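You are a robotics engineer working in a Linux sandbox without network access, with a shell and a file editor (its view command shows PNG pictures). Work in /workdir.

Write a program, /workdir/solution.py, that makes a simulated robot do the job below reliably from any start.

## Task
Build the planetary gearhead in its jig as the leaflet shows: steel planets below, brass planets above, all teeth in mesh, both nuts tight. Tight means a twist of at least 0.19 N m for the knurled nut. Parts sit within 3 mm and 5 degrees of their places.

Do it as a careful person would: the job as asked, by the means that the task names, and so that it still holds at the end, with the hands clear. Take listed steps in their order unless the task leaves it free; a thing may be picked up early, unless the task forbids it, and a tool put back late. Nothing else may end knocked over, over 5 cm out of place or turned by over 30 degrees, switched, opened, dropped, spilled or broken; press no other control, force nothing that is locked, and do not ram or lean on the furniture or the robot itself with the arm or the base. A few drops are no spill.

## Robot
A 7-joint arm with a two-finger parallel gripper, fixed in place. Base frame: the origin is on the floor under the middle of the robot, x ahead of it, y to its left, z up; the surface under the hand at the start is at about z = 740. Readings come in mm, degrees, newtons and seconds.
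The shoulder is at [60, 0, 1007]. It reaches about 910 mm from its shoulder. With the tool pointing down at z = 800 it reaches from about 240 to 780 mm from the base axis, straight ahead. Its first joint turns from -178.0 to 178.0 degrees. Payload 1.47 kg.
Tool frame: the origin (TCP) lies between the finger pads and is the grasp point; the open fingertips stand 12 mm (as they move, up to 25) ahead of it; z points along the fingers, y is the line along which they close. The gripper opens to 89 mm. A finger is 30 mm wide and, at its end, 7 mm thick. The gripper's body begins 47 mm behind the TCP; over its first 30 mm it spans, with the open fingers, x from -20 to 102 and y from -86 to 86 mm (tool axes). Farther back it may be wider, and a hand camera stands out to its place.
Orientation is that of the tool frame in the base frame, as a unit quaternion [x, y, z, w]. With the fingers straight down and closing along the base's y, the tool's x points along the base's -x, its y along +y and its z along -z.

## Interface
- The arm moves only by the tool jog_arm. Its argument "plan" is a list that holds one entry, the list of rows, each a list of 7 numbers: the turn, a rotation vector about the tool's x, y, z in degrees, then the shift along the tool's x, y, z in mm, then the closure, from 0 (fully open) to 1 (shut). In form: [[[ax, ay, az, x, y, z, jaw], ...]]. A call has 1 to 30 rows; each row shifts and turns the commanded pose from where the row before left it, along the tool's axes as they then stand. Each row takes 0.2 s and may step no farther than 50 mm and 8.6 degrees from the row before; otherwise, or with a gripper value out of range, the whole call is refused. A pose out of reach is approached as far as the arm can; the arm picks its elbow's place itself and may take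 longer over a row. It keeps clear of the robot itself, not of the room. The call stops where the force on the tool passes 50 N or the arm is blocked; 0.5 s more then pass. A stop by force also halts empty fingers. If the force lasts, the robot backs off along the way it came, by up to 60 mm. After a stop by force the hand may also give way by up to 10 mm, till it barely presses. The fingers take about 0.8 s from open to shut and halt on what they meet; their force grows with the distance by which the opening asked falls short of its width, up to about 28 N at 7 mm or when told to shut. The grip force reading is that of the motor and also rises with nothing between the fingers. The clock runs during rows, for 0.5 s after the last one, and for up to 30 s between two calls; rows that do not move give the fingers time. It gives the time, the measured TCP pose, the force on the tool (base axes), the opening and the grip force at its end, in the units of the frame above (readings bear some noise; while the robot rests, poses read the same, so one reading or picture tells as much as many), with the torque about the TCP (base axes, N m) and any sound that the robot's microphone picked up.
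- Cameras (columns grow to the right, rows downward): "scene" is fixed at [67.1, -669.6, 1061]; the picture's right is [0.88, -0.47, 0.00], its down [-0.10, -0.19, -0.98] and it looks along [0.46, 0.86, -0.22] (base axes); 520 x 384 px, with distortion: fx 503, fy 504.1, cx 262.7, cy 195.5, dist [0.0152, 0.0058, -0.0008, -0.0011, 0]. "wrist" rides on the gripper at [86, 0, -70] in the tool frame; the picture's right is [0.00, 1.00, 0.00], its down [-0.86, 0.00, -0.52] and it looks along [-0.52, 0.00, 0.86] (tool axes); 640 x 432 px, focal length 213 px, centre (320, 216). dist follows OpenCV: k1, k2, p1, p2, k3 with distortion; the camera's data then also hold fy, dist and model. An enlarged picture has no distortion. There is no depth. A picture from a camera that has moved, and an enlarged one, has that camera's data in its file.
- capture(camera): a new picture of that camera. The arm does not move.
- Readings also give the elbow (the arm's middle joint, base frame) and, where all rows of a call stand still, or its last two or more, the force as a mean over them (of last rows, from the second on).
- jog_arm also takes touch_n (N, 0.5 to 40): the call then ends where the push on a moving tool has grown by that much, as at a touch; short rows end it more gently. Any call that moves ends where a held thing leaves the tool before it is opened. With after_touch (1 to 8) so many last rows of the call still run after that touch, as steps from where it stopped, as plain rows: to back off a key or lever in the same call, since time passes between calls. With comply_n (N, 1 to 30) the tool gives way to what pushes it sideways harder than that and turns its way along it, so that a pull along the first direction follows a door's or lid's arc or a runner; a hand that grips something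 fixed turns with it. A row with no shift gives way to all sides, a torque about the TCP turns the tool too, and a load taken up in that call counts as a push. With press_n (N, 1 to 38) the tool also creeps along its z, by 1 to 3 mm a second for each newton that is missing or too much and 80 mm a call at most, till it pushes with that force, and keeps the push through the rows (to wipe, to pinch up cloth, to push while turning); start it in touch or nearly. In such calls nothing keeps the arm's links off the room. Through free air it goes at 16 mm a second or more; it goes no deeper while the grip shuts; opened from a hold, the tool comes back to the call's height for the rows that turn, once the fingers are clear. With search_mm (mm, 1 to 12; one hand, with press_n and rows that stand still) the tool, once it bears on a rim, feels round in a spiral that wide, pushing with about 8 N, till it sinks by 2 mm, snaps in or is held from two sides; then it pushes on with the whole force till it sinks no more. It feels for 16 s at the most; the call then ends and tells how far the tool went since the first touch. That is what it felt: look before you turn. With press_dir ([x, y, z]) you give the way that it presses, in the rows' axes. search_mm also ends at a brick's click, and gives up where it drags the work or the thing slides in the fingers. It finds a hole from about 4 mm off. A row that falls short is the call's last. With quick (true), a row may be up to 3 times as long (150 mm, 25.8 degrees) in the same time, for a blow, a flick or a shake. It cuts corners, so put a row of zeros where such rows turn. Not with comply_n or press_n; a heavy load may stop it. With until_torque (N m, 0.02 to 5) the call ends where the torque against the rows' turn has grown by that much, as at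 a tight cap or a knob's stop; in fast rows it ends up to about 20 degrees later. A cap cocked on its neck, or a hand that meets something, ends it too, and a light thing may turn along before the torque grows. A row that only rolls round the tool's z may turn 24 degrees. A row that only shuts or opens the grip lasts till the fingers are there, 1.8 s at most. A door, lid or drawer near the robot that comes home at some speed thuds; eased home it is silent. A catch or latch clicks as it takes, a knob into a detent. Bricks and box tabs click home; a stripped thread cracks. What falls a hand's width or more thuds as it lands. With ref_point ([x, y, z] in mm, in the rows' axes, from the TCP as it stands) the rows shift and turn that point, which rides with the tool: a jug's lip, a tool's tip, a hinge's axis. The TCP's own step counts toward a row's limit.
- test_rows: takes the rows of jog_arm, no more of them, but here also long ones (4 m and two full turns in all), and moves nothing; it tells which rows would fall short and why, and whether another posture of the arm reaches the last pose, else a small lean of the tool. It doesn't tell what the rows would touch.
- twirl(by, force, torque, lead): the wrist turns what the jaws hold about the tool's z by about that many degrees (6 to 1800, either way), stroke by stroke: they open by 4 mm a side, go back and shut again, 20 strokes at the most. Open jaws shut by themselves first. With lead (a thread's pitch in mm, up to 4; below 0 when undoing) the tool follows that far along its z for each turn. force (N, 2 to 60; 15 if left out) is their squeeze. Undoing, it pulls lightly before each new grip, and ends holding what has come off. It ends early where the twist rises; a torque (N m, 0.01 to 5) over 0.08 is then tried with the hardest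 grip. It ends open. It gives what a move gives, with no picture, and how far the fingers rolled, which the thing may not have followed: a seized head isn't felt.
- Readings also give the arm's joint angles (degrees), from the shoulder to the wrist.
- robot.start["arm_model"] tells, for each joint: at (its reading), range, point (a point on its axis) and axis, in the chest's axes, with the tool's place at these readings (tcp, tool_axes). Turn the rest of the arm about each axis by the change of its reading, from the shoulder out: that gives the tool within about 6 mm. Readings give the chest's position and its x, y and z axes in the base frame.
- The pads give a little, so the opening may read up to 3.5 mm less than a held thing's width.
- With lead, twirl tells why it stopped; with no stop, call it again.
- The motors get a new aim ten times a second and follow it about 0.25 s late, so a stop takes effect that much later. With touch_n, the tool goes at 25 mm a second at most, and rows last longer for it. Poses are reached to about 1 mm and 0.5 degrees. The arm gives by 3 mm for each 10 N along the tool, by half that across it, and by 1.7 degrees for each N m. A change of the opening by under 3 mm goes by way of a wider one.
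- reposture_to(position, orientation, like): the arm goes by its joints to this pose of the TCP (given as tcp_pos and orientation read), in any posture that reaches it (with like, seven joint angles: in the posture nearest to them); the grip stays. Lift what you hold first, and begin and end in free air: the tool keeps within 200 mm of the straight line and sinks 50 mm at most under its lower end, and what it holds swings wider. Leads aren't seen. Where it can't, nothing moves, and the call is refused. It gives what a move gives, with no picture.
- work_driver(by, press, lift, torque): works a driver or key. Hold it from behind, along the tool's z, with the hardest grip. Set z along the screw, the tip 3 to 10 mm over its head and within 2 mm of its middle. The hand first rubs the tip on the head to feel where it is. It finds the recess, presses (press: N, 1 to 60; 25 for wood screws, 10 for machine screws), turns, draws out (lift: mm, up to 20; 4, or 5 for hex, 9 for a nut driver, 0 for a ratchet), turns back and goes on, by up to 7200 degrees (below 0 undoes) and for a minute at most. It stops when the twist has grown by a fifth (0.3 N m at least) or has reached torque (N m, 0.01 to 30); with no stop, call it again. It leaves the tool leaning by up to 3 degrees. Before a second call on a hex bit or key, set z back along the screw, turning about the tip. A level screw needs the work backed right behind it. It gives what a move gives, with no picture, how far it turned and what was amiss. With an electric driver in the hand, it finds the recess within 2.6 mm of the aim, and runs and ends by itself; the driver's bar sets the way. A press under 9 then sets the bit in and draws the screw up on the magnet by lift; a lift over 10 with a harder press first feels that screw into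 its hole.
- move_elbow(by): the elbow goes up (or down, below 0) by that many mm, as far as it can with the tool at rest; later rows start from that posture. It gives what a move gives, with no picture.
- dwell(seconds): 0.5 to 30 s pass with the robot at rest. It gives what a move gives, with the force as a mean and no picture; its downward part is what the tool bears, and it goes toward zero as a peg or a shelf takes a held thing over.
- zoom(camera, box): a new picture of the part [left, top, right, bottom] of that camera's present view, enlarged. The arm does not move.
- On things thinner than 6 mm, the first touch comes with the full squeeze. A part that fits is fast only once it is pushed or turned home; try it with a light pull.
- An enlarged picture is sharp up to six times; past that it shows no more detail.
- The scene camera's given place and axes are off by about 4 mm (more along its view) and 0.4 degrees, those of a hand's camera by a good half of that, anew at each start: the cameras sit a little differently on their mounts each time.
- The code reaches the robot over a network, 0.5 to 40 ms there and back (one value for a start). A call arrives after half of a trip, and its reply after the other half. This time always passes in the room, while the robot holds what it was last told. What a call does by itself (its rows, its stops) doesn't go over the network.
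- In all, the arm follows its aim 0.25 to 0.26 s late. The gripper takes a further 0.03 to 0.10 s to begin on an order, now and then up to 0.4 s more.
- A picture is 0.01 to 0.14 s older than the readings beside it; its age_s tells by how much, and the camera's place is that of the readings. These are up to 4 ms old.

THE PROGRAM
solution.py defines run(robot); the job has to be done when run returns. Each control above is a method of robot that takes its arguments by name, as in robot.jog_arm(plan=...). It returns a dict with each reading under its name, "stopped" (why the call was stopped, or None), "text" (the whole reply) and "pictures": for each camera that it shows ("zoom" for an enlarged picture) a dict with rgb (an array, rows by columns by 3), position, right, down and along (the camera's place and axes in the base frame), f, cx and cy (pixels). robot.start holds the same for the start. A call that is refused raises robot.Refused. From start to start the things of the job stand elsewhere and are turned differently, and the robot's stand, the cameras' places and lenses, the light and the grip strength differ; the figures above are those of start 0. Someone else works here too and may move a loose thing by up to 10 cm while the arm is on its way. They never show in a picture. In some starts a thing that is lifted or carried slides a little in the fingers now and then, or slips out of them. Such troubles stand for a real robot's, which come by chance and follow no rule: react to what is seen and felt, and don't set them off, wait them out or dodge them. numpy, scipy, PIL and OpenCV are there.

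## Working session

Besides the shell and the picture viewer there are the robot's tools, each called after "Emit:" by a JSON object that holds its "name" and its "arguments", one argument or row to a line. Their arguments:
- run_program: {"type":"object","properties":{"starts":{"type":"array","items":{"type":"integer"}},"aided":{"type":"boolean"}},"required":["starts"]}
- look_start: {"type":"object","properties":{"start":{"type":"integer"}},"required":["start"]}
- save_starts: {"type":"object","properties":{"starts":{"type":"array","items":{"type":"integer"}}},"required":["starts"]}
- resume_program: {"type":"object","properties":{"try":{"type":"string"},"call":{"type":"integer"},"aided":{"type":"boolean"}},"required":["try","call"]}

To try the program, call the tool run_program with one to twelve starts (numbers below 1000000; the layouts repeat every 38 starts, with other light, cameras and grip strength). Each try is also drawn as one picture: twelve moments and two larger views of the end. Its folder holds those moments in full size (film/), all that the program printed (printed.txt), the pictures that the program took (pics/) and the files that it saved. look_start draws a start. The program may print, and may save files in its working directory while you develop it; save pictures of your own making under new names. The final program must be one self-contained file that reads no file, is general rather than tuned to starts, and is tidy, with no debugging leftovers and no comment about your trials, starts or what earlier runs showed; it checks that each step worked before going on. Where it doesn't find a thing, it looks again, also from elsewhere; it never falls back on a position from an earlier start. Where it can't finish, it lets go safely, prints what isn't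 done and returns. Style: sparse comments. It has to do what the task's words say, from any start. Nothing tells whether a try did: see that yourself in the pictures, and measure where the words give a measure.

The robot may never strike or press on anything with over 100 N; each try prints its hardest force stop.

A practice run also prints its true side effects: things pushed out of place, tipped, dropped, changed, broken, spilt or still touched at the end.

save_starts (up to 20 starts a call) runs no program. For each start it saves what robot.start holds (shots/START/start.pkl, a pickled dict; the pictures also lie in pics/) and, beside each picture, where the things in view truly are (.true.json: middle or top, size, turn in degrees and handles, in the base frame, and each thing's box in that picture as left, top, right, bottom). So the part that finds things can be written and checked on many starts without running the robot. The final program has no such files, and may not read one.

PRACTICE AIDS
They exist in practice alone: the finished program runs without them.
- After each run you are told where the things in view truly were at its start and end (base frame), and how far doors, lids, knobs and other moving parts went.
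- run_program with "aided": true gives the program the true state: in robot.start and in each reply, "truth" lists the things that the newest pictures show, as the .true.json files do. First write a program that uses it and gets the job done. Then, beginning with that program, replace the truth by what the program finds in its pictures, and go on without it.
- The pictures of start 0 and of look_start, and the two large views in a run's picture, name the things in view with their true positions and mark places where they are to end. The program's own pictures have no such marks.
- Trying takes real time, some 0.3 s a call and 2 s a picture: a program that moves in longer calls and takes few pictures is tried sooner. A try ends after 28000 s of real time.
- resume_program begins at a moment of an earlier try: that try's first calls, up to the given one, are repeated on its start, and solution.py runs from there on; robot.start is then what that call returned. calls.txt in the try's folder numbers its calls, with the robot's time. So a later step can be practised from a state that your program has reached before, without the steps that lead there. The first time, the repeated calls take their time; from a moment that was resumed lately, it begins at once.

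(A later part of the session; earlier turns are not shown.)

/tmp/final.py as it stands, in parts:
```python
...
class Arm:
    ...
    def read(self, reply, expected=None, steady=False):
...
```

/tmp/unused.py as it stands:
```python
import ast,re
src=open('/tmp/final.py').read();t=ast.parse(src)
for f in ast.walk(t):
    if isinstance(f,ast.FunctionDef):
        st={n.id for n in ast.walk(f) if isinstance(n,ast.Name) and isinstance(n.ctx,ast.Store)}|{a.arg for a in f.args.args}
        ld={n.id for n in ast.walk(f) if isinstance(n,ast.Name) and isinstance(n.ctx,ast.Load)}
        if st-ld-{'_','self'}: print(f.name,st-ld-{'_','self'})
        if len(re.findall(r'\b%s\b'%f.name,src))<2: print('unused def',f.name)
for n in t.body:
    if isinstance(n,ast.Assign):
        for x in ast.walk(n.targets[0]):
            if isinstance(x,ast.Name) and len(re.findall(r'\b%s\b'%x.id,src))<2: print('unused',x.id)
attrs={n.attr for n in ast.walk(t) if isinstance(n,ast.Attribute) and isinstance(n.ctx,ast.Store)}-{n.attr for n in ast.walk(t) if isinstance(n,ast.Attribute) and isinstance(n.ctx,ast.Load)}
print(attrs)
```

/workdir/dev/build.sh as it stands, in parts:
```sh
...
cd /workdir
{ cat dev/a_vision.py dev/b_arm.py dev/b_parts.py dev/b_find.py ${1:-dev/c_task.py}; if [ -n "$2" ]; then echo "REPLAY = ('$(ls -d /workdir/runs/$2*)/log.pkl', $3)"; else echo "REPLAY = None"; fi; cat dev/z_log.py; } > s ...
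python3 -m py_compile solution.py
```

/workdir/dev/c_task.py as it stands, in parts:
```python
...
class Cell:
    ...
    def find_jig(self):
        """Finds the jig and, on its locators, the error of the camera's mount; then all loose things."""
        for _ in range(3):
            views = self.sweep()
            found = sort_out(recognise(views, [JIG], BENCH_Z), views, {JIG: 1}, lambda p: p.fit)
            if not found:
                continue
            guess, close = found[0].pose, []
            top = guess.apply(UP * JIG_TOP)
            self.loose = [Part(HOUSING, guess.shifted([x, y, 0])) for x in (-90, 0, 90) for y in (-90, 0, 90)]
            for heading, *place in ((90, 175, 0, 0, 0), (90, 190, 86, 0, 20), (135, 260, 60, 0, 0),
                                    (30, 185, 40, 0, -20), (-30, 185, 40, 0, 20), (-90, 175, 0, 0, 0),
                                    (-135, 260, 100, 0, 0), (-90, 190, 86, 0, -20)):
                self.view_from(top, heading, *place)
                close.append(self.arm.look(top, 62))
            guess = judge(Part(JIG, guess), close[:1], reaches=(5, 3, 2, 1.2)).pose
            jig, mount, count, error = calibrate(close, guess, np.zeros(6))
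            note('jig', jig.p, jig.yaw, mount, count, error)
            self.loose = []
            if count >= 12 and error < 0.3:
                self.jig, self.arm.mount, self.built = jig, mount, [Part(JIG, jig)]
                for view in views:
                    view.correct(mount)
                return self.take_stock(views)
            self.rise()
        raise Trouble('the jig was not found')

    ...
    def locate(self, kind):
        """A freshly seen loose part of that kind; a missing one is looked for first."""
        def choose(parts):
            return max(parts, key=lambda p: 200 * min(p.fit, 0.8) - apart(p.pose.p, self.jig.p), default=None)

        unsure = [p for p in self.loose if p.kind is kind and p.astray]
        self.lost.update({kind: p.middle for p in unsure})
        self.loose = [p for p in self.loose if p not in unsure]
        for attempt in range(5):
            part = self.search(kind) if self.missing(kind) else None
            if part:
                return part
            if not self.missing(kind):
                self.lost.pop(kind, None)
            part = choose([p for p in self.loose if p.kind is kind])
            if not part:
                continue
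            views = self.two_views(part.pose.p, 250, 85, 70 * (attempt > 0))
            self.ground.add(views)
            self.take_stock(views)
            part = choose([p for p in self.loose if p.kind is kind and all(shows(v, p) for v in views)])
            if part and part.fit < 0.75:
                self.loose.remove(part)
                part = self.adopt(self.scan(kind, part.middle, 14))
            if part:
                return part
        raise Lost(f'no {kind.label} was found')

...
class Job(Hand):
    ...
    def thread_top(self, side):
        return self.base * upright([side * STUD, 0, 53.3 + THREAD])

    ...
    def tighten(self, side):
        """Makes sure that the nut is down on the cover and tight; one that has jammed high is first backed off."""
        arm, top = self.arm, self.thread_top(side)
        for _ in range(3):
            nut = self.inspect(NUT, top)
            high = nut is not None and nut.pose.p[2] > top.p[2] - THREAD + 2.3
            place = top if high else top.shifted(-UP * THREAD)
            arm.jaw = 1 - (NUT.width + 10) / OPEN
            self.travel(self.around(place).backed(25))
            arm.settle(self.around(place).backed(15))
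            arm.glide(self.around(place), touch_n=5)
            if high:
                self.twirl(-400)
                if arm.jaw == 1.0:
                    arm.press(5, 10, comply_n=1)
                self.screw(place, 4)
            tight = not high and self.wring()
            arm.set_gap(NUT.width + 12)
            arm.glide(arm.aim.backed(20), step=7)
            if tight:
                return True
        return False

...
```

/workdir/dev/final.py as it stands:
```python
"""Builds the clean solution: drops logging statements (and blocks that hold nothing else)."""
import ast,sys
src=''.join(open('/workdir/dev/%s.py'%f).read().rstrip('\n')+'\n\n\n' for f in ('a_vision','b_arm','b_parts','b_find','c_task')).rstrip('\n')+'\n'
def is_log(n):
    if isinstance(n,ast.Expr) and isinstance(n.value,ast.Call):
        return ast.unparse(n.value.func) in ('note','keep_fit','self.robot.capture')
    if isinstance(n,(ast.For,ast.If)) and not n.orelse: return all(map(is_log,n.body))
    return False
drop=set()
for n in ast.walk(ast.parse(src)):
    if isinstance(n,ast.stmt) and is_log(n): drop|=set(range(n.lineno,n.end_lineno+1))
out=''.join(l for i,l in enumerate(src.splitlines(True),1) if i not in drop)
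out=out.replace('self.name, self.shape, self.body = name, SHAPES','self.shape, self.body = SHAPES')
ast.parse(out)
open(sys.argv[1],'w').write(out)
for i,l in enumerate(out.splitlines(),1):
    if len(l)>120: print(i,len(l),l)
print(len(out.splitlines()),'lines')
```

```bash
cd /workdir && python3 - <<'E'
s=open('dev/c_task.py').read()
a="""        arm, top = self.arm, self.thread_top(side)
        for _ in range(3):"""
assert a in s
s=s.replace(a,a.replace('range(3)','range(5)'))
open('dev/c_task.py','w').write(s)
E
rm -rf dev_bak_020; cp -r dev dev_bak_020; python3 dev/final.py /workdir/solution.py && cp solution.py /tmp/final.py && python3 /tmp/unused.py; python3 dev/undef.py; sed -n 1,410p solution.py
```

```text
2025 lines
unused def __mul__
set()
"""Builds the two-stage planetary gearhead in its jig, in the leaflet's order."""
import functools
import itertools
import re

import cv2
import numpy as np
from scipy.optimize import least_squares
from scipy.spatial import cKDTree
from scipy.spatial.transform import Rotation

UP = np.array([0.0, 0.0, 1.0])
BENCH_Z = 740.0


# ---------------------------------------------------------------- geometry

def unit(v):
    return v / np.linalg.norm(v, axis=-1, keepdims=True)


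def wrap(angle, period=360.0):
    return (angle + period / 2) % period - period / 2


def rot(vector):
    return Rotation.from_rotvec(vector, degrees=True).as_matrix()


def rotvec(matrix):
    return Rotation.from_matrix(matrix).as_rotvec(degrees=True)


def rot_z(angle):
    return rot([0, 0, angle])


def polar(radius, angle, z=0.0):
    return np.array([radius * np.cos(np.radians(angle)), radius * np.sin(np.radians(angle)), z])


def lean_of(axis):
    """Rotation vector of the shortest turn from straight up to the axis."""
    side = np.cross(UP, axis)
    size = np.linalg.norm(side)
    return side / max(size, 1e-9) * np.degrees(np.arctan2(size, axis[2]))


class Pose:
    def __init__(self, p, R=None):
        self.p = np.array(p, float)
        self.R = np.eye(3) if R is None else np.array(R, float)

    def __mul__(self, other):
        return Pose(self.p + self.R @ other.p, self.R @ other.R)

    def inverse(self):
        return Pose(-self.R.T @ self.p, self.R.T)

    def apply(self, points):
        return np.asarray(points, float) @ self.R.T + self.p

    def shifted(self, by):
        return Pose(self.p + by, self.R)

    @property
    def yaw(self):
        R = rot(lean_of(self.R[:, 2])).T @ self.R
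        return float(np.degrees(np.arctan2(R[1, 0], R[0, 0])))

    @property
    def tilt(self):
        return float(np.linalg.norm(lean_of(self.R[:, 2])))


def upright(p, yaw=0.0):
    return Pose(p, rot_z(yaw))


# ---------------------------------------------------------------- edge models

class Shape:
    """Edges of a part, in mm from the middle of its foot: steps, bright ridges and shaft outlines."""

    def __init__(self):
        self.points, self.tangents = np.zeros((0, 3)), np.zeros((0, 3))
        self.ridge = np.zeros(0, bool)
        self.shafts, self.solids = [], []

    def add(self, points, tangents, ridge=False):
        self.points = np.vstack([self.points, points])
        self.tangents = np.vstack([self.tangents, np.broadcast_to(tangents, points.shape)])
        self.ridge = np.r_[self.ridge, np.full(len(points), ridge)]
        return self

    def arc(self, radius, z, count, at=(0, 0), start=0.0, end=360.0):
        a = np.radians(start + (np.arange(count) + 0.5) * (end - start) / count)
        points = np.c_[at[0] + radius * np.cos(a), at[1] + radius * np.sin(a), np.full(count, z)]
        return self.add(points, np.c_[-np.sin(a), np.cos(a), 0 * a])

    def line(self, a, b, count, ridge=False):
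        a, b = np.array(a, float), np.array(b, float)
        return self.add(a + np.outer((np.arange(count) + 0.5) / count, b - a), unit(b - a), ridge)

    def teeth(self, number, first, inner, outer, z, count):
        for angle in first + np.arange(number) * 360 / number:
            self.line(polar(inner, angle, z), polar(outer, angle, z), count, ridge=True)
        return self

    def shaft(self, radius, low, high, count, at=(0, 0)):
        self.shafts.append((np.array([at[0], at[1], 0.0]), radius, np.linspace(low, high, count)))
        return self

    def solid(self, radius, low, high, at=(0, 0)):
        self.solids.append((np.array(at[:2], float), radius - 0.3, np.array([[low + 0.3], [high - 0.3]])))
        return self

    def frame(self, x0, x1, y0, y1, z):
        for x in (x0, x1):
            self.line((x, y0 + 5, z), (x, y1 - 5, z), 16)
        for y in (y0, y1):
            self.line((x0 + 5, y, z), (x1 - 5, y, z), 32)
        return self

    def ear(self, z, side):
        self.line((47.9 * side, -5, z), (47.9 * side, 5, z), 6)
        for y in (7.9, -7.9):
            self.line((31 * side, y, z), (45 * side, y, z), 12)
        return self

    def eared(self, z):
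        for side in (1, -1):
            self.arc(29.8, z, 36, start=90 * side - 72, end=90 * side + 72).ear(z, side)
        return self

    def seen_from(self, eye):
        points, tangents, ridge = [self.points], [self.tangents], [self.ridge]
        for centre, radius, heights in self.shafts:
            across = (eye - centre) * [1, 1, 0]
            if np.linalg.norm(across) < 0.25 * abs(eye[2] - heights[-1]):
                continue
            side = np.cross(UP, unit(across)) * radius
            for s in (1, -1):
                points.append(centre + s * side + np.outer(heights, UP))
                tangents.append(np.tile(UP, (len(heights), 1)))
                ridge.append(np.zeros(len(heights), bool))
        points = np.vstack(points)
        ray, seen = eye - points, np.ones(len(points), bool)
        for centre, radius, ends in self.solids:
            enter, leave = np.sort((ends - points[:, 2]) / (ray[:, 2] + 1e-9), axis=0).clip(0, 1)
            off = points[:, :2] - centre
            t = np.clip(-(off * ray[:, :2]).sum(1) / ((ray[:, :2] ** 2).sum(1) + 1e-9), enter, leave)
            seen &= (leave <= enter) | (np.linalg.norm(off + t[:, None] * ray[:, :2], axis=1) > radius)
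        return points[seen], np.vstack(tangents)[seen], np.concatenate(ridge)[seen]


PIN_RADIUS = 16.9
STUD = 40.0
JIG_TOP = 40.0


def planet_shape(shape, foot=0.0, at=(0, 0)):
    return shape.arc(6.58, foot + 12, 36, at).arc(3.43, foot + 12, 24, at)


def carrier_shape(top, loaded=()):
    """loaded: the numbers of the pins that bear a planet."""
    shape = Shape().solid(21.4, top - 8, top - 0.77)
    for angle in range(0, 360, 15):
        for radius, z in ((21.1, top), (21.6, top - 0.77), (21.6, top - 7.6)):
            shape.line(polar(radius, angle, z), polar(radius, angle + 15, z), 1 if loaded else 2)
    for i in range(3):
        at = polar(PIN_RADIUS, 120 * i)
        if i in loaded:
            planet_shape(shape, top, at).solid(9.0, top - 1, top + 12, at)
        else:
            shape.arc(1.6, top + 11.45, 16, at).arc(2.5, top + 10.55, 16, at).arc(2.5, top, 16, at)
            shape.shaft(2.5, top + 2, top + 9, 6, at).solid(2.5, top - 1, top + 10.5, at)
    return shape


def make_shapes():
    planet = planet_shape(Shape()).teeth(12, 0, 7.2, 9.4, 11.8, 4)
    housing = Shape().eared(27.8).arc(12.85, 28, 36).arc(11.3, 28, 24).arc(7.9, 28, 24)
    ring = Shape().eared(21.2).arc(27.3, 21.4, 60).teeth(36, 5, 24.2, 26.2, 21.0, 2)
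    cover = Shape().eared(9.9).arc(17.58, 12.1, 60)
    for s in (1, -1):
        housing.shaft(2.5, 35, 75, 10, (STUD * s, 0))
        ring.arc(3.6, 21.4, 16, (STUD * s, 0))
        cover.arc(3.6, 10, 16, (STUD * s, 0))
    shaft = Shape().arc(4.1, 33.1, 24).arc(4.7, 33.1, 24).arc(5.95, 14, 60).solid(5.95, 0, 31.6)
    sun = Shape().arc(4.7, 33.1, 24).arc(5.95, 31.6, 24).arc(5.95, 14, 24).shaft(5.95, 17, 29, 8)
    sun.teeth(12, 0, 7.2, 9.4, 13.8, 4).solid(5.95, 0, 31.6)
    jig = Shape().arc(18.75, JIG_TOP, 48).frame(-73.5, 73.5, -46.7, 46.7, 10)
    for s in (1, -1):
        for v in (8.73, 14.92, -8.73, -14.92):
            jig.line((34.5 * s, v, JIG_TOP + 4), (45.5 * s, v, JIG_TOP + 4), 8)
    stand = Shape().arc(10.5, 24, 30).arc(6.6, 24, 20, (-80.5, 0)).frame(-108, 32, -26, 42, 23.5)
    gear = Shape().arc(7.8, 12, 36).arc(8.2, 5, 36).solid(6.3, 0, 33).solid(8.0, 0, 12)
    nut = Shape().arc(12.05, 20, 60).arc(3.35, 20, 24)
    return {'jig': jig, 'stand': stand, 'housing': housing, 'output': carrier_shape(52.2),
            'middle': carrier_shape(20.4), 'steel': planet, 'brass': planet, 'ring': ring, 'sun': sun,
            'shaft': shaft, 'gear': gear, 'cover': cover, 'nut': nut}


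SHAPES = make_shapes()


# ---------------------------------------------------------------- pictures

class View:
    def __init__(self, picture, mount):
        self.rgb = np.asarray(picture['rgb'])
        self.f, self.centre = float(picture['f']), np.array([picture['cx'], picture['cy']], float)
        u, _, v = np.linalg.svd(np.array([picture['right'], picture['down'], picture['along']], float).T)
        self.told = Pose(picture['position'], u @ v)
        self.size = np.array(self.rgb.shape[1::-1], float)
        self.smooth = cv2.GaussianBlur(self.rgb.astype(np.float32), (0, 0), 0.8)
        self.tool = None
        self.correct(mount)

    def correct(self, mount):
        self.camera = self.told * Pose(mount[:3], rot(mount[3:]))

    def depth(self, points):
        return (points - self.camera.p) @ self.camera.R[:, 2]

    def project(self, points):
        d = (points - self.camera.p) @ self.camera.R
        return self.centre + self.f * d[..., :2] / np.maximum(d[..., 2:], 1e-3)

    def on_plane(self, pixels, z):
        pixels = np.asarray(pixels, float)
        rays = np.concatenate([(pixels - self.centre) / self.f, np.ones(pixels.shape[:-1] + (1,))], -1)
        rays = rays @ self.camera.R.T
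        return self.camera.p + rays * (z - self.camera.p[2]) / np.minimum(rays[..., 2:], -1e-3)

    def inside(self, pixels, margin=1.0):
        return np.all((pixels >= margin) & (pixels <= self.size - 1 - margin), axis=-1)

    def sample(self, pixels, image=None):
        grid = pixels.reshape(-1, pixels.shape[-2], 2).astype(np.float32)
        image = self.smooth if image is None else image
        out = cv2.remap(image, grid, None, cv2.INTER_LINEAR, borderMode=cv2.BORDER_REPLICATE)
        return out.reshape(pixels.shape[:-1] + image.shape[2:])

    def response(self, points, tangents, ridge, offsets):
        """Edge strength (0 to 1) at offsets (mm) across model edges; also their pixels, normals and px per mm."""
        pixels = self.project(points)
        along = unit(self.project(points + 0.1 * tangents) - pixels + 1e-9)
        normal = np.stack([along[..., 1], -along[..., 0]], -1)
        scale = self.f / np.maximum(self.depth(points), 1.0)
        at = pixels[..., None, :] + normal[..., None, :] * (scale[..., None] * offsets)[..., None]
        reach = np.where(ridge, np.maximum(0.45 * scale, 1.5), 1.0)
        step = (normal * reach[..., None])[..., None, :]
        left, middle, right = self.sample(at - step), self.sample(at), self.sample(at + step)
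        line = np.maximum((middle - np.maximum(left, right)).sum(-1), 0) / 1.7
        strength = np.where(ridge[..., None], line, np.linalg.norm(right - left, axis=-1))
        return strength / (strength + 12.0) * self.inside(at, 3), pixels, normal, scale


def match(shape, view, pose, reach):
    """Model points that have an edge within reach (mm), with that edge's pixel, normal and weight."""
    points, tangents, ridge = shape.seen_from(pose.inverse().apply(view.camera.p))
    offsets = np.linspace(-reach, reach, 2 * int(np.clip(reach / 0.06, 6, 30)) + 1)
    g, pixels, normal, scale = view.response(pose.apply(points), tangents @ pose.R.T, ridge, offsets)
    peak = (g[:, 1:-1] >= g[:, :-2]) & (g[:, 1:-1] > g[:, 2:])
    rated = g[:, 1:-1] * peak * (1 - 0.5 * (offsets[1:-1] / reach) ** 2)
    k, i = rated.argmax(1) + 1, np.arange(len(points))
    a, b, c = g[i, k - 1], g[i, k], g[i, k + 1]
    shift = offsets[k] + (offsets[1] - offsets[0]) * np.clip(0.5 * (a - c) / (a - 2 * b + c - 1e-9), -1, 1)
    weight = b * (rated.max(1) > 0.15)
    return points, pixels + normal * (shift * scale)[:, None], normal, weight, shift


STANDING = (50, 50, 0.01, 0.01, 0.01, 50)
FREE = (50, 50, 50, 50, 50, 50)


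def refine(shape, views, pose, sigma=STANDING, reaches=(1.2, 0.8, 0.5, 0.35, 0.35), axes=np.eye(3)):
    """Fits the pose to the edges. sigma: how far it may shift (mm) and turn (degrees) along and about axes."""
    first = pose
    pivot = shape.points.mean(0) * UP
    prior = 0.15 / (np.array(sigma, float) * np.r_[1, 1, 1, np.full(3, np.pi / 180)])
    for reach in reaches:
        found = [match(shape, view, pose, reach) for view in views]
        for _ in range(3):
            middle = pose.apply(pivot)
            gone = np.r_[axes.T @ (middle - first.apply(pivot)), axes.T @ np.radians(rotvec(pose.R @ first.R.T))]
            rows, errors = [np.diag(prior)], [-prior * gone]
            for view, (points, pixels, normal, weight, _) in zip(views, found):
                world = pose.apply(points)
                now = view.project(world)
                slope = np.c_[normal, -((now - view.centre) * normal).sum(1) / view.f] @ view.camera.R.T
                error = ((pixels - now) * normal).sum(1) * view.depth(world) / view.f
                w = np.sqrt(weight / (1 + (error / (0.35 * reach)) ** 2))
                rows.append(np.c_[slope @ axes, np.cross(world - middle, slope) @ axes] * w[:, None])
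                errors.append(error * w)
            step = np.linalg.lstsq(np.vstack(rows), np.concatenate(errors), rcond=None)[0]
            R = rot(np.degrees(axes @ step[3:])) @ pose.R
            pose = Pose(middle + axes @ step[:3] - R @ pivot, R)
    return pose, support(shape, views, pose)


def support(shape, views, pose):
    """Mean strength of the edges that lie on the model."""
    parts = []
    for view in views:
        _, _, _, weight, shift = match(shape, view, pose, 0.6)
        parts.append(weight * np.exp(-(shift / 0.3) ** 2))
    return float(np.concatenate(parts).mean())


def rate(shape, view, poses, slack=0.0):
    """Mean edge strength on the model for each of some poses that lie close together."""
    points, tangents, ridge = shape.seen_from(poses[len(poses) // 2].inverse().apply(view.camera.p))
    R, p = np.array([q.R for q in poses]), np.array([q.p for q in poses])
    offsets = np.array([-slack, 0, slack]) if slack else np.zeros(1)
    out = []
    for i in range(0, len(poses), 60):
        turn = R[i:i + 60].transpose(0, 2, 1)
        g = view.response(points @ turn + p[i:i + 60, None], tangents @ turn, ridge[None], offsets)[0]
        out.append(g.max(-1).mean(-1))
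    return np.concatenate(out)


def best_of(shape, views, poses, slack=0.15):
    return poses[int(np.argmax(sum(rate(shape, view, poses, slack) for view in views)))]


def spread(span, step):
    return np.arange(-span, span + step / 2, step)


def turned(pose, span, step):
    return [pose * upright([0, 0, 0], a) for a in spread(span, step)]


def shifted(poses, span, step, axes=np.eye(3)[:, :2]):
    return [pose.shifted(axes @ [a, b]) for pose in poses for a in spread(span, step) for b in spread(span, step)]


# ---------------------------------------------------------------- the jig and the camera's mount

LOCATORS = [np.array([[s * u, t * v, JIG_TOP + z] for u in (34.15, 45.95)
                      for v, z in ((8.73, 0.4), (14.92, 0.4), (14.92, 6), (10.1, 6), (8.73, 3.8))])
            for s in (1, -1) for t in (1, -1)]


def yellowness(rgb):
    rgb = rgb.astype(np.float32)
    return (rgb[..., 0] + rgb[..., 1]) / 2 - rgb[..., 2]


def outside(corners, pixels):
    """Signed distance of pixels from the convex outline of the corners."""
    hull = corners[cv2.convexHull(corners.astype(np.float32), returnPoints=False)[:, 0]]
    side = unit(np.roll(hull, -1, 0) - hull)
    normal = np.c_[side[:, 1], -side[:, 0]]
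    normal *= np.sign(((hull - hull.mean(0)) * normal).sum(1))[:, None]
    return ((pixels[:, None] - hull) * normal).sum(-1).max(1)


def locator_outlines(view, jig):
    yellow = yellowness(view.rgb)
    out = []
    for corners in LOCATORS:
        pixels = view.project(jig.apply(corners))
        size = np.ptp(pixels, axis=0).max()
        if not view.inside(pixels, 0.4 * size).all():
            continue
        low = np.maximum(pixels.min(0) - 0.6 * size, 0).astype(int)
        high = (pixels.max(0) + 0.6 * size).astype(int)
        patch = cv2.resize(yellow[low[1]:high[1], low[0]:high[0]], None, fx=4, fy=4, interpolation=cv2.INTER_CUBIC)
        level = np.percentile(patch, 97)
        area = cv2.contourArea(cv2.convexHull(pixels.astype(np.float32)))
        mask = (patch > 0.35 * level).astype(np.uint8)
        for contour in cv2.findContours(mask, cv2.RETR_EXTERNAL, cv2.CHAIN_APPROX_NONE)[0]:
            if level > 25 and 0.85 < cv2.contourArea(contour) / 16 / area < 1.15:
                edge = (contour[::max(1, len(contour) // 40), 0] + 0.5) / 4 - 0.5 + low
                if np.linalg.norm(edge.mean(0) - pixels.mean(0)) < 0.55 * size:
                    out.append((corners, edge))
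    return out


def calibrate(views, jig, mount):
    """The jig's pose and the error of the camera's mount, from the locators seen from all sides."""
    x = np.r_[jig.p, jig.yaw, mount]
    sigma = np.r_[1e3, 1e3, 3.0, 1e3, 2.0, 2.0, 2.0, 0.3, 0.3, 0.3]
    usual = np.r_[jig.p[:2], BENCH_Z, jig.yaw, np.zeros(6)]

    def errors(x, outlines):
        pose, out = upright(x[:3], x[3]), [(x - usual) / sigma * 0.3]
        for view, seen in zip(views, outlines):
            view.correct(x[4:])
            scale = view.depth(pose.apply(UP * JIG_TOP)) / view.f
            out += [outside(view.project(pose.apply(corners)), edge) * scale for corners, edge in seen]
        return np.concatenate(out)

    for _ in range(2):
        errors(x, [[] for _ in views])
        outlines = [locator_outlines(view, upright(x[:3], x[3])) for view in views]
        fit = least_squares(errors, x, args=(outlines,), loss='soft_l1', f_scale=0.3)
        x = fit.x
    return upright(x[:3], x[3]), x[4:], sum(map(len, outlines)), float(np.median(np.abs(fit.fun)))


# ---------------------------------------------------------------- the arm

OPEN = 89.0
```

Emit:
{"name": "run_program", "arguments": {
  "starts": [20,21,22,23]
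}}

```text
start 20: the program ran to its end; ended at 1170 s after 445 calls; force stops 0; side effects: none; picture: runs/021_start20/film.png
truly, at the start (base frame, mm): output housing middle [661.0, 205.0, 788.0], turned 6.0 degrees; output carrier middle [673.0, 317.0, 772.0], turned 148.0 degrees; middle carrier middle [413.0, 252.0, 756.0], turned -69.0 degrees; sun gear middle [420.0, 375.0, 756.0], turned -87.0 degrees; steel planet gear middle [391.0, -174.0, 746.0], turned -82.0 degrees; steel planet gear middle [575.0, -286.0, 746.0], turned 95.0 degrees; steel planet gear middle [404.0, -70.0, 746.0], turned -156.0 degrees; toothed ring middle [719.0, -7.0, 751.0], turned -18.0 degrees; brass planet gear middle [460.0, 63.0, 746.0], turned 170.0 degrees; brass planet gear middle [393.0, 60.0, 746.0], turned 129.0 degrees; brass planet gear middle [373.0, -3.0, 746.0], turned 125.0 degrees; toothed ring middle [662.0, -321.0, 751.0], turned 150.0 degrees; input cover middle [374.0, 188.0, 746.0], turned -166.0 degrees; knurled nut middle [344.0, -197.0, 750.0], turned 162.0 degrees; knurled nut middle [657.0, -81.0, 750.0], turned -14.0 degrees; carrier stand middle [515.0, 245.0, 752.0], turned -90.0 degrees
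truly, at the end (base frame, mm): output housing middle [540.0, 50.0, 813.0], turned 90.0 degrees; sun gear middle [540.0, 51.0, 840.0], turned -127.0 degrees; toothed ring middle [540.0, 50.0, 805.0], turned -90.0 degrees; toothed ring middle [539.0, 50.0, 826.0], turned 90.0 degrees; input cover middle [540.0, 51.0, 843.0], turned -90.0 degrees; knurled nut middle [540.0, 10.0, 857.0], turned 163.0 degrees; knurled nut middle [540.0, 90.0, 857.0], turned -38.0 degrees; carrier stand middle [515.0, 245.0, 752.0], turned -90.0 degrees; leaflet middle [893.0, 143.0, 873.0], turned -91.0 degrees
In place: output housing.
In place: output carrier.
In place: steel planet.
In place: steel planet.
In place: steel planet.
Mishap: the toothed ring is no longer where it was.
In place: toothed ring.
In place: middle carrier.
In place: brass planet.
In place: brass planet.
In place: brass planet.
In place: toothed ring.
In place: sun gear.
In place: input cover.
In place: knurled nut.
In place: knurled nut.
Both nuts are tight.

start 21: the program ran to its end; ended at 1726 s after 515 calls; force stops 0; side effects: none; picture: runs/021_start21/film.png
truly, at the start (base frame, mm): output housing middle [639.0, 501.0, 788.0], turned 173.0 degrees; output carrier middle [437.0, 94.0, 772.0], turned 12.0 degrees; middle carrier middle [417.0, 326.0, 756.0], turned 17.0 degrees; sun gear middle [644.0, 198.0, 756.0], turned -174.0 degrees; steel planet gear middle [530.0, -281.0, 746.0], turned -140.0 degrees; steel planet gear middle [417.0, 166.0, 746.0], turned -65.0 degrees; steel planet gear middle [539.0, -48.0, 746.0], turned -74.0 degrees; toothed ring middle [345.0, -171.0, 751.0], turned 76.0 degrees; brass planet gear middle [719.0, 198.0, 746.0], turned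 -68.0 degrees; brass planet gear middle [671.0, -73.0, 746.0], turned -87.0 degrees; brass planet gear middle [745.0, 108.0, 746.0], turned 57.0 degrees; toothed ring middle [582.0, -125.0, 751.0], turned -25.0 degrees; input cover middle [657.0, 0.0, 746.0], turned -165.0 degrees; knurled nut middle [359.0, 99.0, 750.0], turned -22.0 degrees; knurled nut middle [615.0, -294.0, 750.0], turned -27.0 degrees
truly, at the end (base frame, mm): output housing middle [540.0, 100.0, 813.0], turned -91.0 degrees; sun gear middle [540.0, 101.0, 840.0], turned -156.0 degrees; toothed ring middle [540.0, 100.0, 826.0], turned 89.0 degrees; toothed ring middle [540.0, 100.0, 805.0], turned -91.0 degrees; input cover middle [540.0, 101.0, 843.0], turned -91.0 degrees; knurled nut middle [540.0, 140.0, 857.0], turned -82.0 degrees; knurled nut middle [540.0, 60.0, 857.0], turned -36.0 degrees; carrier stand middle [515.0, 295.0, 752.0], turned -90.0 degrees; leaflet middle [905.0, 99.0, 873.0], turned -88.0 degrees
In place: output housing.
In place: output carrier.
Mishap: the steel planet is no longer where it was.
In place: steel planet.
In place: steel planet.
In place: steel planet.
In place: toothed ring.
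In place: middle carrier.
In place: brass planet.
In place: brass planet.
In place: brass planet.
In place: toothed ring.
In place: sun gear.
In place: input cover.
In place: knurled nut.
In place: knurled nut.
Both nuts are tight.

start 22: the program ran to its end; ended at 2423 s after 571 calls; force stops 0; side effects: none; picture: runs/021_start22/film.png
truly, at the start (base frame, mm): output housing middle [759.0, 167.0, 788.0], turned 165.0 degrees; output carrier middle [561.0, 60.0, 772.0], turned -165.0 degrees; middle carrier middle [840.0, -1.0, 756.0], turned -3.0 degrees; sun gear middle [595.0, 335.0, 756.0], turned 16.0 degrees; steel planet gear middle [593.0, -233.0, 746.0], turned -146.0 degrees; steel planet gear middle [676.0, 95.0, 746.0], turned 129.0 degrees; steel planet gear middle [438.0, -299.0, 746.0], turned -50.0 degrees; toothed ring middle [689.0, -155.0, 751.0], turned 64.0 degrees; brass planet gear middle [531.0, -12.0, 746.0], turned 100.0 degrees; brass planet gear middle [463.0, -80.0, 746.0], turned 104.0 degrees; brass planet gear middle [609.0, -373.0, 746.0], turned 164.0 degrees; toothed ring middle [556.0, -150.0, 751.0], turned 83.0 degrees; input cover middle [822.0, 280.0, 746.0], turned -48.0 degrees; knurled nut middle [551.0, -280.0, 750.0], turned 114.0 degrees; knurled nut middle [535.0, -59.0, 750.0], turned 110.0 degrees; carrier stand middle [615.0, 195.0, 752.0], turned -90.0 degrees
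truly, at the end (base frame, mm): output housing middle [640.0, 0.0, 813.0], turned 89.0 degrees; sun gear middle [640.0, 0.0, 840.0], turned -27.0 degrees; toothed ring middle [640.0, 1.0, 805.0], turned -91.0 degrees; toothed ring middle [640.0, 0.0, 826.0], turned 89.0 degrees; input cover middle [640.0, 0.0, 843.0], turned 89.0 degrees; knurled nut middle [640.0, 40.0, 857.0], turned 91.0 degrees; knurled nut middle [640.0, -40.0, 857.0], turned 100.0 degrees; carrier stand middle [615.0, 195.0, 752.0], turned -90.0 degrees
In place: output housing.
In place: output carrier.
In place: steel planet.
In place: steel planet.
In place: steel planet.
In place: toothed ring.
In place: middle carrier.
In place: brass planet.
In place: brass planet.
In place: brass planet.
In place: toothed ring.
In place: sun gear.
In place: input cover.
In place: knurled nut.
In place: knurled nut.
Not finished: a nut did not bear the twist asked for. Not built in: nothing. The nuts may not be tight.

start 23: the program ran to its end; ended at 1175 s after 468 calls; force stops 0; side effects: none; picture: runs/021_start23/film.png
truly, at the start (base frame, mm): output housing middle [442.0, 108.0, 788.0], turned 25.0 degrees; output carrier middle [736.0, 106.0, 772.0], turned -65.0 degrees; middle carrier middle [720.0, 329.0, 756.0], turned 58.0 degrees; sun gear middle [426.0, 224.0, 756.0], turned 147.0 degrees; steel planet gear middle [729.0, -38.0, 746.0], turned -14.0 degrees; steel planet gear middle [503.0, 19.0, 746.0], turned 120.0 degrees; steel planet gear middle [467.0, -131.0, 746.0], turned 34.0 degrees; toothed ring middle [607.0, -157.0, 751.0], turned 29.0 degrees; brass planet gear middle [517.0, -203.0, 746.0], turned -172.0 degrees; brass planet gear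 middle [457.0, -9.0, 746.0], turned 126.0 degrees; brass planet gear middle [454.0, -183.0, 746.0], turned 55.0 degrees; toothed ring middle [344.0, -233.0, 751.0], turned -63.0 degrees; input cover middle [749.0, -174.0, 746.0], turned -61.0 degrees; knurled nut middle [725.0, -337.0, 750.0], turned 162.0 degrees; knurled nut middle [517.0, -277.0, 750.0], turned 19.0 degrees
truly, at the end (base frame, mm): output housing middle [590.0, 51.0, 813.0], turned 90.0 degrees; sun gear middle [590.0, 51.0, 840.0], turned 140.0 degrees; toothed ring middle [590.0, 50.0, 805.0], turned -90.0 degrees; toothed ring middle [590.0, 51.0, 826.0], turned 90.0 degrees; input cover middle [590.0, 51.0, 843.0], turned 90.0 degrees; knurled nut middle [590.0, 11.0, 857.0], turned 154.0 degrees; knurled nut middle [590.0, 91.0, 857.0], turned 15.0 degrees; carrier stand middle [565.0, 245.0, 752.0], turned -90.0 degrees
In place: output housing.
In place: output carrier.
In place: steel planet.
In place: steel planet.
In place: steel planet.
In place: toothed ring.
In place: middle carrier.
In place: brass planet.
In place: brass planet.
In place: brass planet.
In place: toothed ring.
In place: sun gear.
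In place: input cover.
In place: knurled nut.
In place: knurled nut.
Both nuts are tight.
```

```bash
cd /workdir && ls runs/021_start22 && head -5 runs/021_start22/calls.txt | cut -c1-300 && grep -n twirl runs/021_start22/calls.txt | cut -c1-400; echo; grep -n twirl runs/021_start21/calls.txt | cut -c1-300; echo;  grep -n twirl runs/021_start20/calls.txt | cut -c1-300; echo; grep -n twirl runs/021_start23/calls.txt | cut -c1-300
```

```text
calls.txt
film
film.png
pics
printed.txt
solution.py
1 1.7 s reposture_to
2 1.7 s zoom
3 3.5 s jog_arm
4 3.5 s zoom
5 5.5 s jog_arm
418:418 696.0 s twirl
419:419 755.8 s twirl
420:420 815.5 s twirl
422:422 885.6 s twirl
447:447 982.1 s twirl
448:448 1042.1 s twirl
449:449 1102.9 s twirl
450:450 1161.8 s twirl
461:461 1219.6 s twirl
462:462 1285.5 s twirl
474:474 1358.2 s twirl
475:475 1424.3 s twirl
485:485 1489.6 s twirl
486:486 1555.3 s twirl
497:497 1613.1 s twirl
498:498 1675.7 s twirl
512:512 1747.7 s twirl
513:513 1816.7 s twirl
523:523 1871.9 s twirl
524:524 1931.3 s twirl
534:534 1990.3 s twirl
535:535 2049.6 s twirl
545:545 2105.9 s twirl
546:546 2173.2 s twirl
556:556 2228.9 s twirl
557:557 2299.5 s twirl
567:567 2357.2 s twirl
568:568 2418.3 s twirl

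413:413 686.3 s twirl
414:414 746.1 s twirl
416:416 807.2 s twirl
417:417 877.2 s twirl
443:443 973.0 s twirl
444:444 1032.8 s twirl
445:445 1092.7 s twirl
446:446 1132.6 s twirl
456:456 1188.7 s twirl
457:457 1252.7 s twirl
471:471 1316.5 s twirl
472:472 1399.5 s twirl
488:488 1466.8 s twirl
489:489 1539.2 s twirl
500:500 1606.5 s twirl
501:501 1620.0 s twirl
511:511 1678.2 s twirl
512:512 1722.1 s twirl

387:387 638.0 s twirl
388:388 697.5 s twirl
390:390 734.0 s twirl
411:411 821.1 s twirl
415:415 884.5 s twirl
417:417 953.7 s twirl
418:418 981.0 s twirl
430:430 1038.7 s twirl
431:431 1051.6 s twirl
441:441 1110.5 s twirl
442:442 1165.7 s twirl

395:395 669.2 s twirl
396:396 728.5 s twirl
397:397 785.7 s twirl
437:437 894.8 s twirl
439:439 955.1 s twirl
440:440 991.1 s twirl
451:451 1051.0 s twirl
452:452 1097.0 s twirl
464:464 1158.2 s twirl
465:465 1171.2 s twirl
```

```bash
cd /workdir && for s in 13 18 2 3; do echo == $s; grep -a 'twirl\|ladder\|LADDER' runs/020_start$s/printed.txt | cut -c1-420; done
```

```text
== 13
[508] twirl [-0.52 39.6  89.81] 38.0 ['fingers rolled: 1100.0', 'strokes: 7']
[509] NUTS twirl (1800,) [(139.0, [-167.0, 750.0]), (118.0, [89.0, 860.0])]
[510] twirl [-0.32 39.8  89.01] 38.0 ['fingers rolled: 900.0', 'strokes: 6']
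[511] NUTS twirl (1800,) [(139.0, [-167.0, 750.0]), (-62.0, [90.0, 857.0])]
[514] twirl [ 0.38 39.4  88.11] 37.0 ['fingers rolled: 213.0', 'strokes: 4', 'stopped: it turns too hard, or the strokes slip, at about 0.24 N m']
[515] NUTS twirl (1800,) [(139.0, [-167.0, 750.0]), (103.0, [90.0, 857.0])]
[577] twirl [ -0.42 -40.81  90.61] 38.0 ['fingers rolled: 1050.0', 'strokes: 7']
[578] NUTS twirl (1800,) [(153.0, [9.0, 860.0]), (104.0, [89.0, 857.0])]
[579] twirl [  0.58 -40.31  88.41] 38.0 ['fingers rolled: 910.0', 'strokes: 6']
[580] NUTS twirl (1800,) [(-34.0, [10.0, 858.0]), (104.0, [90.0, 857.0])]
[581] twirl [ -0.12 -40.91  88.31] 38.0 ['fingers rolled: 409.0', 'strokes: 7']
[582] NUTS twirl (1800,) [(92.0, [10.0, 857.0]), (103.0, [90.0, 857.0])]
[583] twirl [ -0.42 -40.71  88.51] 38.0 ['fingers rolled: 1020.0', 'strokes: 7']
[584] NUTS twirl (1800,) [(85.0, [9.0, 857.0]), (104.0, [89.0, 857.0])]
[603] twirl [ 0.18 41.09 87.71] 37.9 ['fingers rolled: 600.0', 'strokes: 5']
[604] NUTS twirl (600, 60, 0.38) [(85.0, [10.0, 857.0]), (99.0, [90.0, 857.0])]
[605] twirl [ 0.68 41.49 87.81] 37.9 ['fingers rolled: 30.0', 'strokes: 2', 'stopped: the twist at the wrist rose to the torque asked for']
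[606] NUTS twirl (900, 60, 0.22799999999999998) [(85.0, [10.0, 857.0]), (98.0, [90.0, 857.0])]
[622] twirl [ -0.22 -39.91  86.81] 38.2 ['fingers rolled: 600.0', 'strokes: 5']
[623] NUTS twirl (600, 60, 0.38) [(83.0, [10.0, 857.0]), (98.0, [90.0, 857.0])]
[624] twirl [ -0.62 -39.41  87.41] 38.2 ['fingers rolled: 588.0', 'strokes: 8']
[625] NUTS twirl (900, 60, 0.22799999999999998) [(80.0, [10.0, 857.0]), (98.0, [90.0, 857.0])]
[636] twirl [ -0.92 -39.91  86.81] 37.9 ['fingers rolled: 600.0', 'strokes: 4']
[637] NUTS twirl (600, 60, 0.38) [(78.0, [10.0, 857.0]), (99.0, [90.0, 857.0])]
[638] twirl [  0.48 -39.61  86.21] 37.9 ['fingers rolled: 730.0', 'strokes: 5']
[639] NUTS twirl (900, 60, 0.22799999999999998) [(75.0, [10.0, 857.0]), (99.0, [90.0, 857.0])]
[654] twirl [ -0.43 -41.02  87.41] 37.3 ['fingers rolled: 600.0', 'strokes: 5']
[655] NUTS twirl (600, 60, 0.38) [(74.0, [9.0, 857.0]), (99.0, [89.0, 857.0])]
[656] twirl [ -0.23 -40.52  87.61] 37.9 ['fingers rolled: 445.0', 'strokes: 6', 'stopped: the twist at the wrist rose to the torque asked for']
[657] NUTS twirl (900, 60, 0.22799999999999998) [(73.0, [10.0, 857.0]), (99.0, [90.0, 857.0])]
[669] NUTS twirl back [(74.0, [10.0, 857.0]), (100.0, [90.0, 857.0])]
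[672] NUTS twirl back [(75.0, [10.0, 857.0]), (100.0, [90.0, 857.0])]
[675] NUTS twirl back [(75.0, [10.0, 857.0]), (100.0, [90.0, 857.0])]
[678] NUTS twirl back [(75.0, [10.0, 857.0]), (100.0, [90.0, 857.0])]
[681] NUTS twirl back [(76.0, [9.0, 857.0]), (100.0, [89.0, 857.0])]
[684] NUTS twirl back [(76.0, [10.0, 857.0]), (100.0, [89.0, 857.0])]
[687] NUTS twirl back [(77.0, [10.0, 857.0]), (100.0, [90.0, 857.0])]
[690] NUTS twirl back [(77.0, [10.0, 857.0]), (99.0, [90.0, 857.0])]
[693] NUTS twirl back [(77.0, [10.0, 857.0]), (100.0, [90.0, 857.0])]
[696] NUTS twirl back [(78.0, [10.0, 857.0]), (100.0, [90.0, 857.0])]
[699] NUTS twirl back [(78.0, [10.0, 857.0]), (100.0, [90.0, 857.0])]
[702] NUTS twirl back [(79.0, [9.0, 857.0]), (100.0, [89.0, 857.0])]
== 18
[567] twirl [ -0.39 -39.31  90.23] 38.0 ['fingers rolled: 1040.0', 'strokes: 7']
[568] NUTS twirl (1800,) [(11.0, [-316.0, 750.0]), (35.0, [-40.0, 860.0])]
[569] twirl [ -0.09 -39.61  87.63] 38.0 ['fingers rolled: 910.0', 'strokes: 6']
[570] NUTS twirl (1800,) [(11.0, [-316.0, 750.0]), (-155.0, [-40.0, 858.0])]
[571] twirl [ -0.39 -39.31  87.33] 38.0 ['fingers rolled: 250.0', 'strokes: 4', 'stopped: the twist at the wrist rose to the torque asked for']
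[572] NUTS twirl (1800,) [(11.0, [-316.0, 750.0]), (-42.0, [-40.0, 857.0])]
[592] twirl [ 0.41 38.89 90.53] 37.9 ['fingers rolled: 1050.0', 'strokes: 7']
[593] NUTS twirl (1800,) [(82.0, [40.0, 860.0]), (-42.0, [-40.0, 857.0])]
[595] twirl [ 0.91 40.19 87.83] 37.9 ['fingers rolled: 900.0', 'strokes: 6']
[596] NUTS twirl (1800,) [(-98.0, [40.0, 858.0]), (-42.0, [-40.0, 857.0])]
[597] twirl [ 0.81 40.09 87.53] 37.9 ['fingers rolled: 235.0', 'strokes: 4', 'stopped: the twist at the wrist rose to the torque asked for']
[598] NUTS twirl (1800,) [(28.0, [40.0, 857.0]), (-42.0, [-40.0, 857.0])]
[609] twirl [ -0.29 -40.21  86.83] 37.9 ['fingers rolled: 600.0', 'strokes: 5']
[610] NUTS twirl (600, 60, 0.38) [(28.0, [39.0, 857.0]), (-45.0, [-41.0, 857.0])]
[611] twirl [ -0.59 -39.51  86.43] 37.5 ['fingers rolled: 268.0', 'strokes: 4', 'stopped: the twist at the wrist rose to the torque asked for']
[612] NUTS twirl (900, 60, 0.22799999999999998) [(28.0, [40.0, 857.0]), (-47.0, [-40.0, 857.0])]
[623] twirl [ 0.71 39.89 86.83] 37.9 ['fingers rolled: 600.0', 'strokes: 5']
[624] NUTS twirl (600, 60, 0.38) [(21.0, [39.0, 857.0]), (-47.0, [-41.0, 857.0])]
[625] twirl [ 0.21 40.39 86.83] 37.9 ['fingers rolled: 444.0', 'strokes: 7', 'stopped: the twist at the wrist rose to the torque asked for']
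[626] NUTS twirl (900, 60, 0.22799999999999998) [(18.0, [39.0, 857.0]), (-47.0, [-41.0, 857.0])]
[638] NUTS twirl back [(19.0, [39.0, 857.0]), (-45.0, [-41.0, 857.0])]
[641] NUTS twirl back [(20.0, [39.0, 857.0]), (-45.0, [-41.0, 857.0])]
[644] NUTS twirl back [(20.0, [39.0, 857.0]), (-45.0, [-41.0, 857.0])]
[647] NUTS twirl back [(21.0, [39.0, 857.0]), (-45.0, [-41.0, 857.0])]
[650] NUTS twirl back [(23.0, [40.0, 857.0]), (-45.0, [-40.0, 857.0])]
[653] NUTS twirl back [(36.0, [40.0, 857.0]), (-45.0, [-40.0, 857.0])]
[656] NUTS twirl back [(76.0, [40.0, 857.0]), (-45.0, [-40.0, 857.0])]
[659] NUTS twirl back [(116.0, [40.0, 857.0]), (-45.0, [-40.0, 857.0])]
== 2
[506] twirl [ 0.23 39.21 90.34] 37.8 ['fingers rolled: 1060.0', 'strokes: 7']
[507] NUTS twirl (1800,) [(-15.0, [-282.0, 750.0]), (-90.0, [90.0, 860.0])]
[508] twirl [ 0.33 39.71 88.64] 37.4 ['fingers rolled: 900.0', 'strokes: 6']
[509] NUTS twirl (1800,) [(-15.0, [-282.0, 750.0]), (89.0, [90.0, 858.0])]
[513] twirl [ 0.03 40.81 87.44] 37.1 ['fingers rolled: 246.0', 'strokes: 4', 'stopped: the twist at the wrist rose to the torque asked for']
[514] NUTS twirl (1800,) [(-15.0, [-282.0, 750.0]), (-148.0, [90.0, 857.0])]
[533] twirl [ -0.77 -40.09  89.04] 37.9 ['fingers rolled: 1050.0', 'strokes: 7']
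[534] NUTS twirl (1800,) [(45.0, [10.0, 860.0]), (-148.0, [90.0, 857.0])]
[535] twirl [ -0.07 -40.29  86.64] 37.9 ['fingers rolled: 900.0', 'strokes: 6']
[536] NUTS twirl (1800,) [(-136.0, [10.0, 858.0]), (-147.0, [90.0, 857.0])]
[537] twirl [ -0.37 -40.79  86.34] 37.9 ['fingers rolled: 235.0', 'strokes: 4', 'stopped: it turns too hard, or the strokes slip, at about 0.24 N m']
[538] NUTS twirl (1800,) [(-11.0, [10.0, 857.0]), (-148.0, [89.0, 857.0])]
[548] twirl [-0.27 38.61 86.34] 38.2 ['fingers rolled: 600.0', 'strokes: 4']
[549] NUTS twirl (600, 60, 0.38) [(-11.0, [10.0, 857.0]), (-152.0, [90.0, 857.0])]
[550] twirl [ 0.03 39.51 86.94] 38.2 ['fingers rolled: 23.0', 'strokes: 2', 'stopped: the twist at the wrist rose to the torque asked for']
[551] NUTS twirl (900, 60, 0.22799999999999998) [(-11.0, [10.0, 857.0]), (-152.0, [90.0, 857.0])]
[564] twirl [ -1.47 -40.19  86.84] 37.5 ['fingers rolled: 600.0', 'strokes: 5']
[565] NUTS twirl (600, 60, 0.38) [(-16.0, [10.0, 857.0]), (-152.0, [90.0, 857.0])]
[566] twirl [ -1.67 -39.99  86.94] 37.9 ['fingers rolled: 2.0', 'strokes: 2', 'stopped: the twist at the wrist rose to the torque asked for']
[567] NUTS twirl (900, 60, 0.22799999999999998) [(-16.0, [10.0, 857.0]), (-152.0, [89.0, 857.0])]
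[580] NUTS twirl back [(-14.0, [10.0, 857.0]), (-151.0, [90.0, 857.0])]
[583] NUTS twirl back [(-14.0, [10.0, 857.0]), (-151.0, [90.0, 857.0])]
[586] NUTS twirl back [(19.0, [10.0, 857.0]), (-151.0, [90.0, 857.0])]
[589] NUTS twirl back [(59.0, [10.0, 857.0]), (-151.0, [90.0, 857.0])]
== 3
[792] twirl [ 0.13 39.02 90.45] 38.1 ['fingers rolled: 1060.0', 'strokes: 7']
[793] NUTS twirl (1800,) [(-44.0, [140.0, 860.0]), (115.0, [-34.0, 750.0])]
[794] twirl [-0.47 40.12 89.35] 38.1 ['fingers rolled: 900.0', 'strokes: 6']
[795] NUTS twirl (1800,) [(137.0, [141.0, 858.0]), (115.0, [-34.0, 750.0])]
[798] twirl [ 0.83 39.12 87.35] 38.1 ['fingers rolled: 235.0', 'strokes: 4', 'stopped: it turns too hard, or the strokes slip, at about 0.25 N m']
[799] NUTS twirl (1800,) [(-99.0, [140.0, 857.0]), (115.0, [-34.0, 750.0])]
[821] twirl [ -1.27 -39.68  89.45] 38.5 ['fingers rolled: 1060.0', 'strokes: 7']
[822] NUTS twirl (1800,) [(-99.0, [140.0, 857.0]), (-155.0, [60.0, 860.0])]
[823] twirl [ -1.67 -40.18  87.95] 38.5 ['fingers rolled: 900.0', 'strokes: 6']
[824] NUTS twirl (1800,) [(-99.0, [140.0, 857.0]), (25.0, [60.0, 858.0])]
[826] twirl [ -1.17 -40.08  86.25] 38.5 ['fingers rolled: 235.0', 'strokes: 4', 'stopped: the twist at the wrist rose to the torque asked for']
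[827] NUTS twirl (1800,) [(-99.0, [140.0, 857.0]), (155.0, [60.0, 857.0])]
[837] twirl [-0.37 40.12 88.05] 38.1 ['fingers rolled: 600.0', 'strokes: 5']
[838] NUTS twirl (600, 60, 0.38) [(-104.0, [140.0, 857.0]), (155.0, [60.0, 857.0])]
[839] twirl [-0.27 40.12 88.15] 38.1 ['fingers rolled: 12.0', 'strokes: 2', 'stopped: the twist at the wrist rose to the torque asked for']
[840] NUTS twirl (900, 60, 0.22799999999999998) [(-104.0, [141.0, 857.0]), (155.0, [61.0, 857.0])]
[855] twirl [ -1.17 -41.08  86.75] 38.0 ['fingers rolled: 600.0', 'strokes: 5']
[856] NUTS twirl (600, 60, 0.38) [(-104.0, [140.0, 857.0]), (150.0, [60.0, 857.0])]
[857] twirl [ -0.77 -40.68  86.65] 38.0 ['fingers rolled: 121.0', 'strokes: 3', 'stopped: the twist at the wrist rose to the torque asked for']
[858] NUTS twirl (900, 60, 0.22799999999999998) [(-103.0, [140.0, 857.0]), (149.0, [60.0, 857.0])]
[870] NUTS twirl back [(-103.0, [140.0, 857.0]), (150.0, [60.0, 857.0])]
[873] NUTS twirl back [(-103.0, [140.0, 857.0]), (163.0, [60.0, 857.0])]
[876] NUTS twirl back [(-103.0, [140.0, 857.0]), (-157.0, [60.0, 857.0])]
[879] NUTS twirl back [(-103.0, [140.0, 857.0]), (-117.0, [60.0, 857.0])]
```

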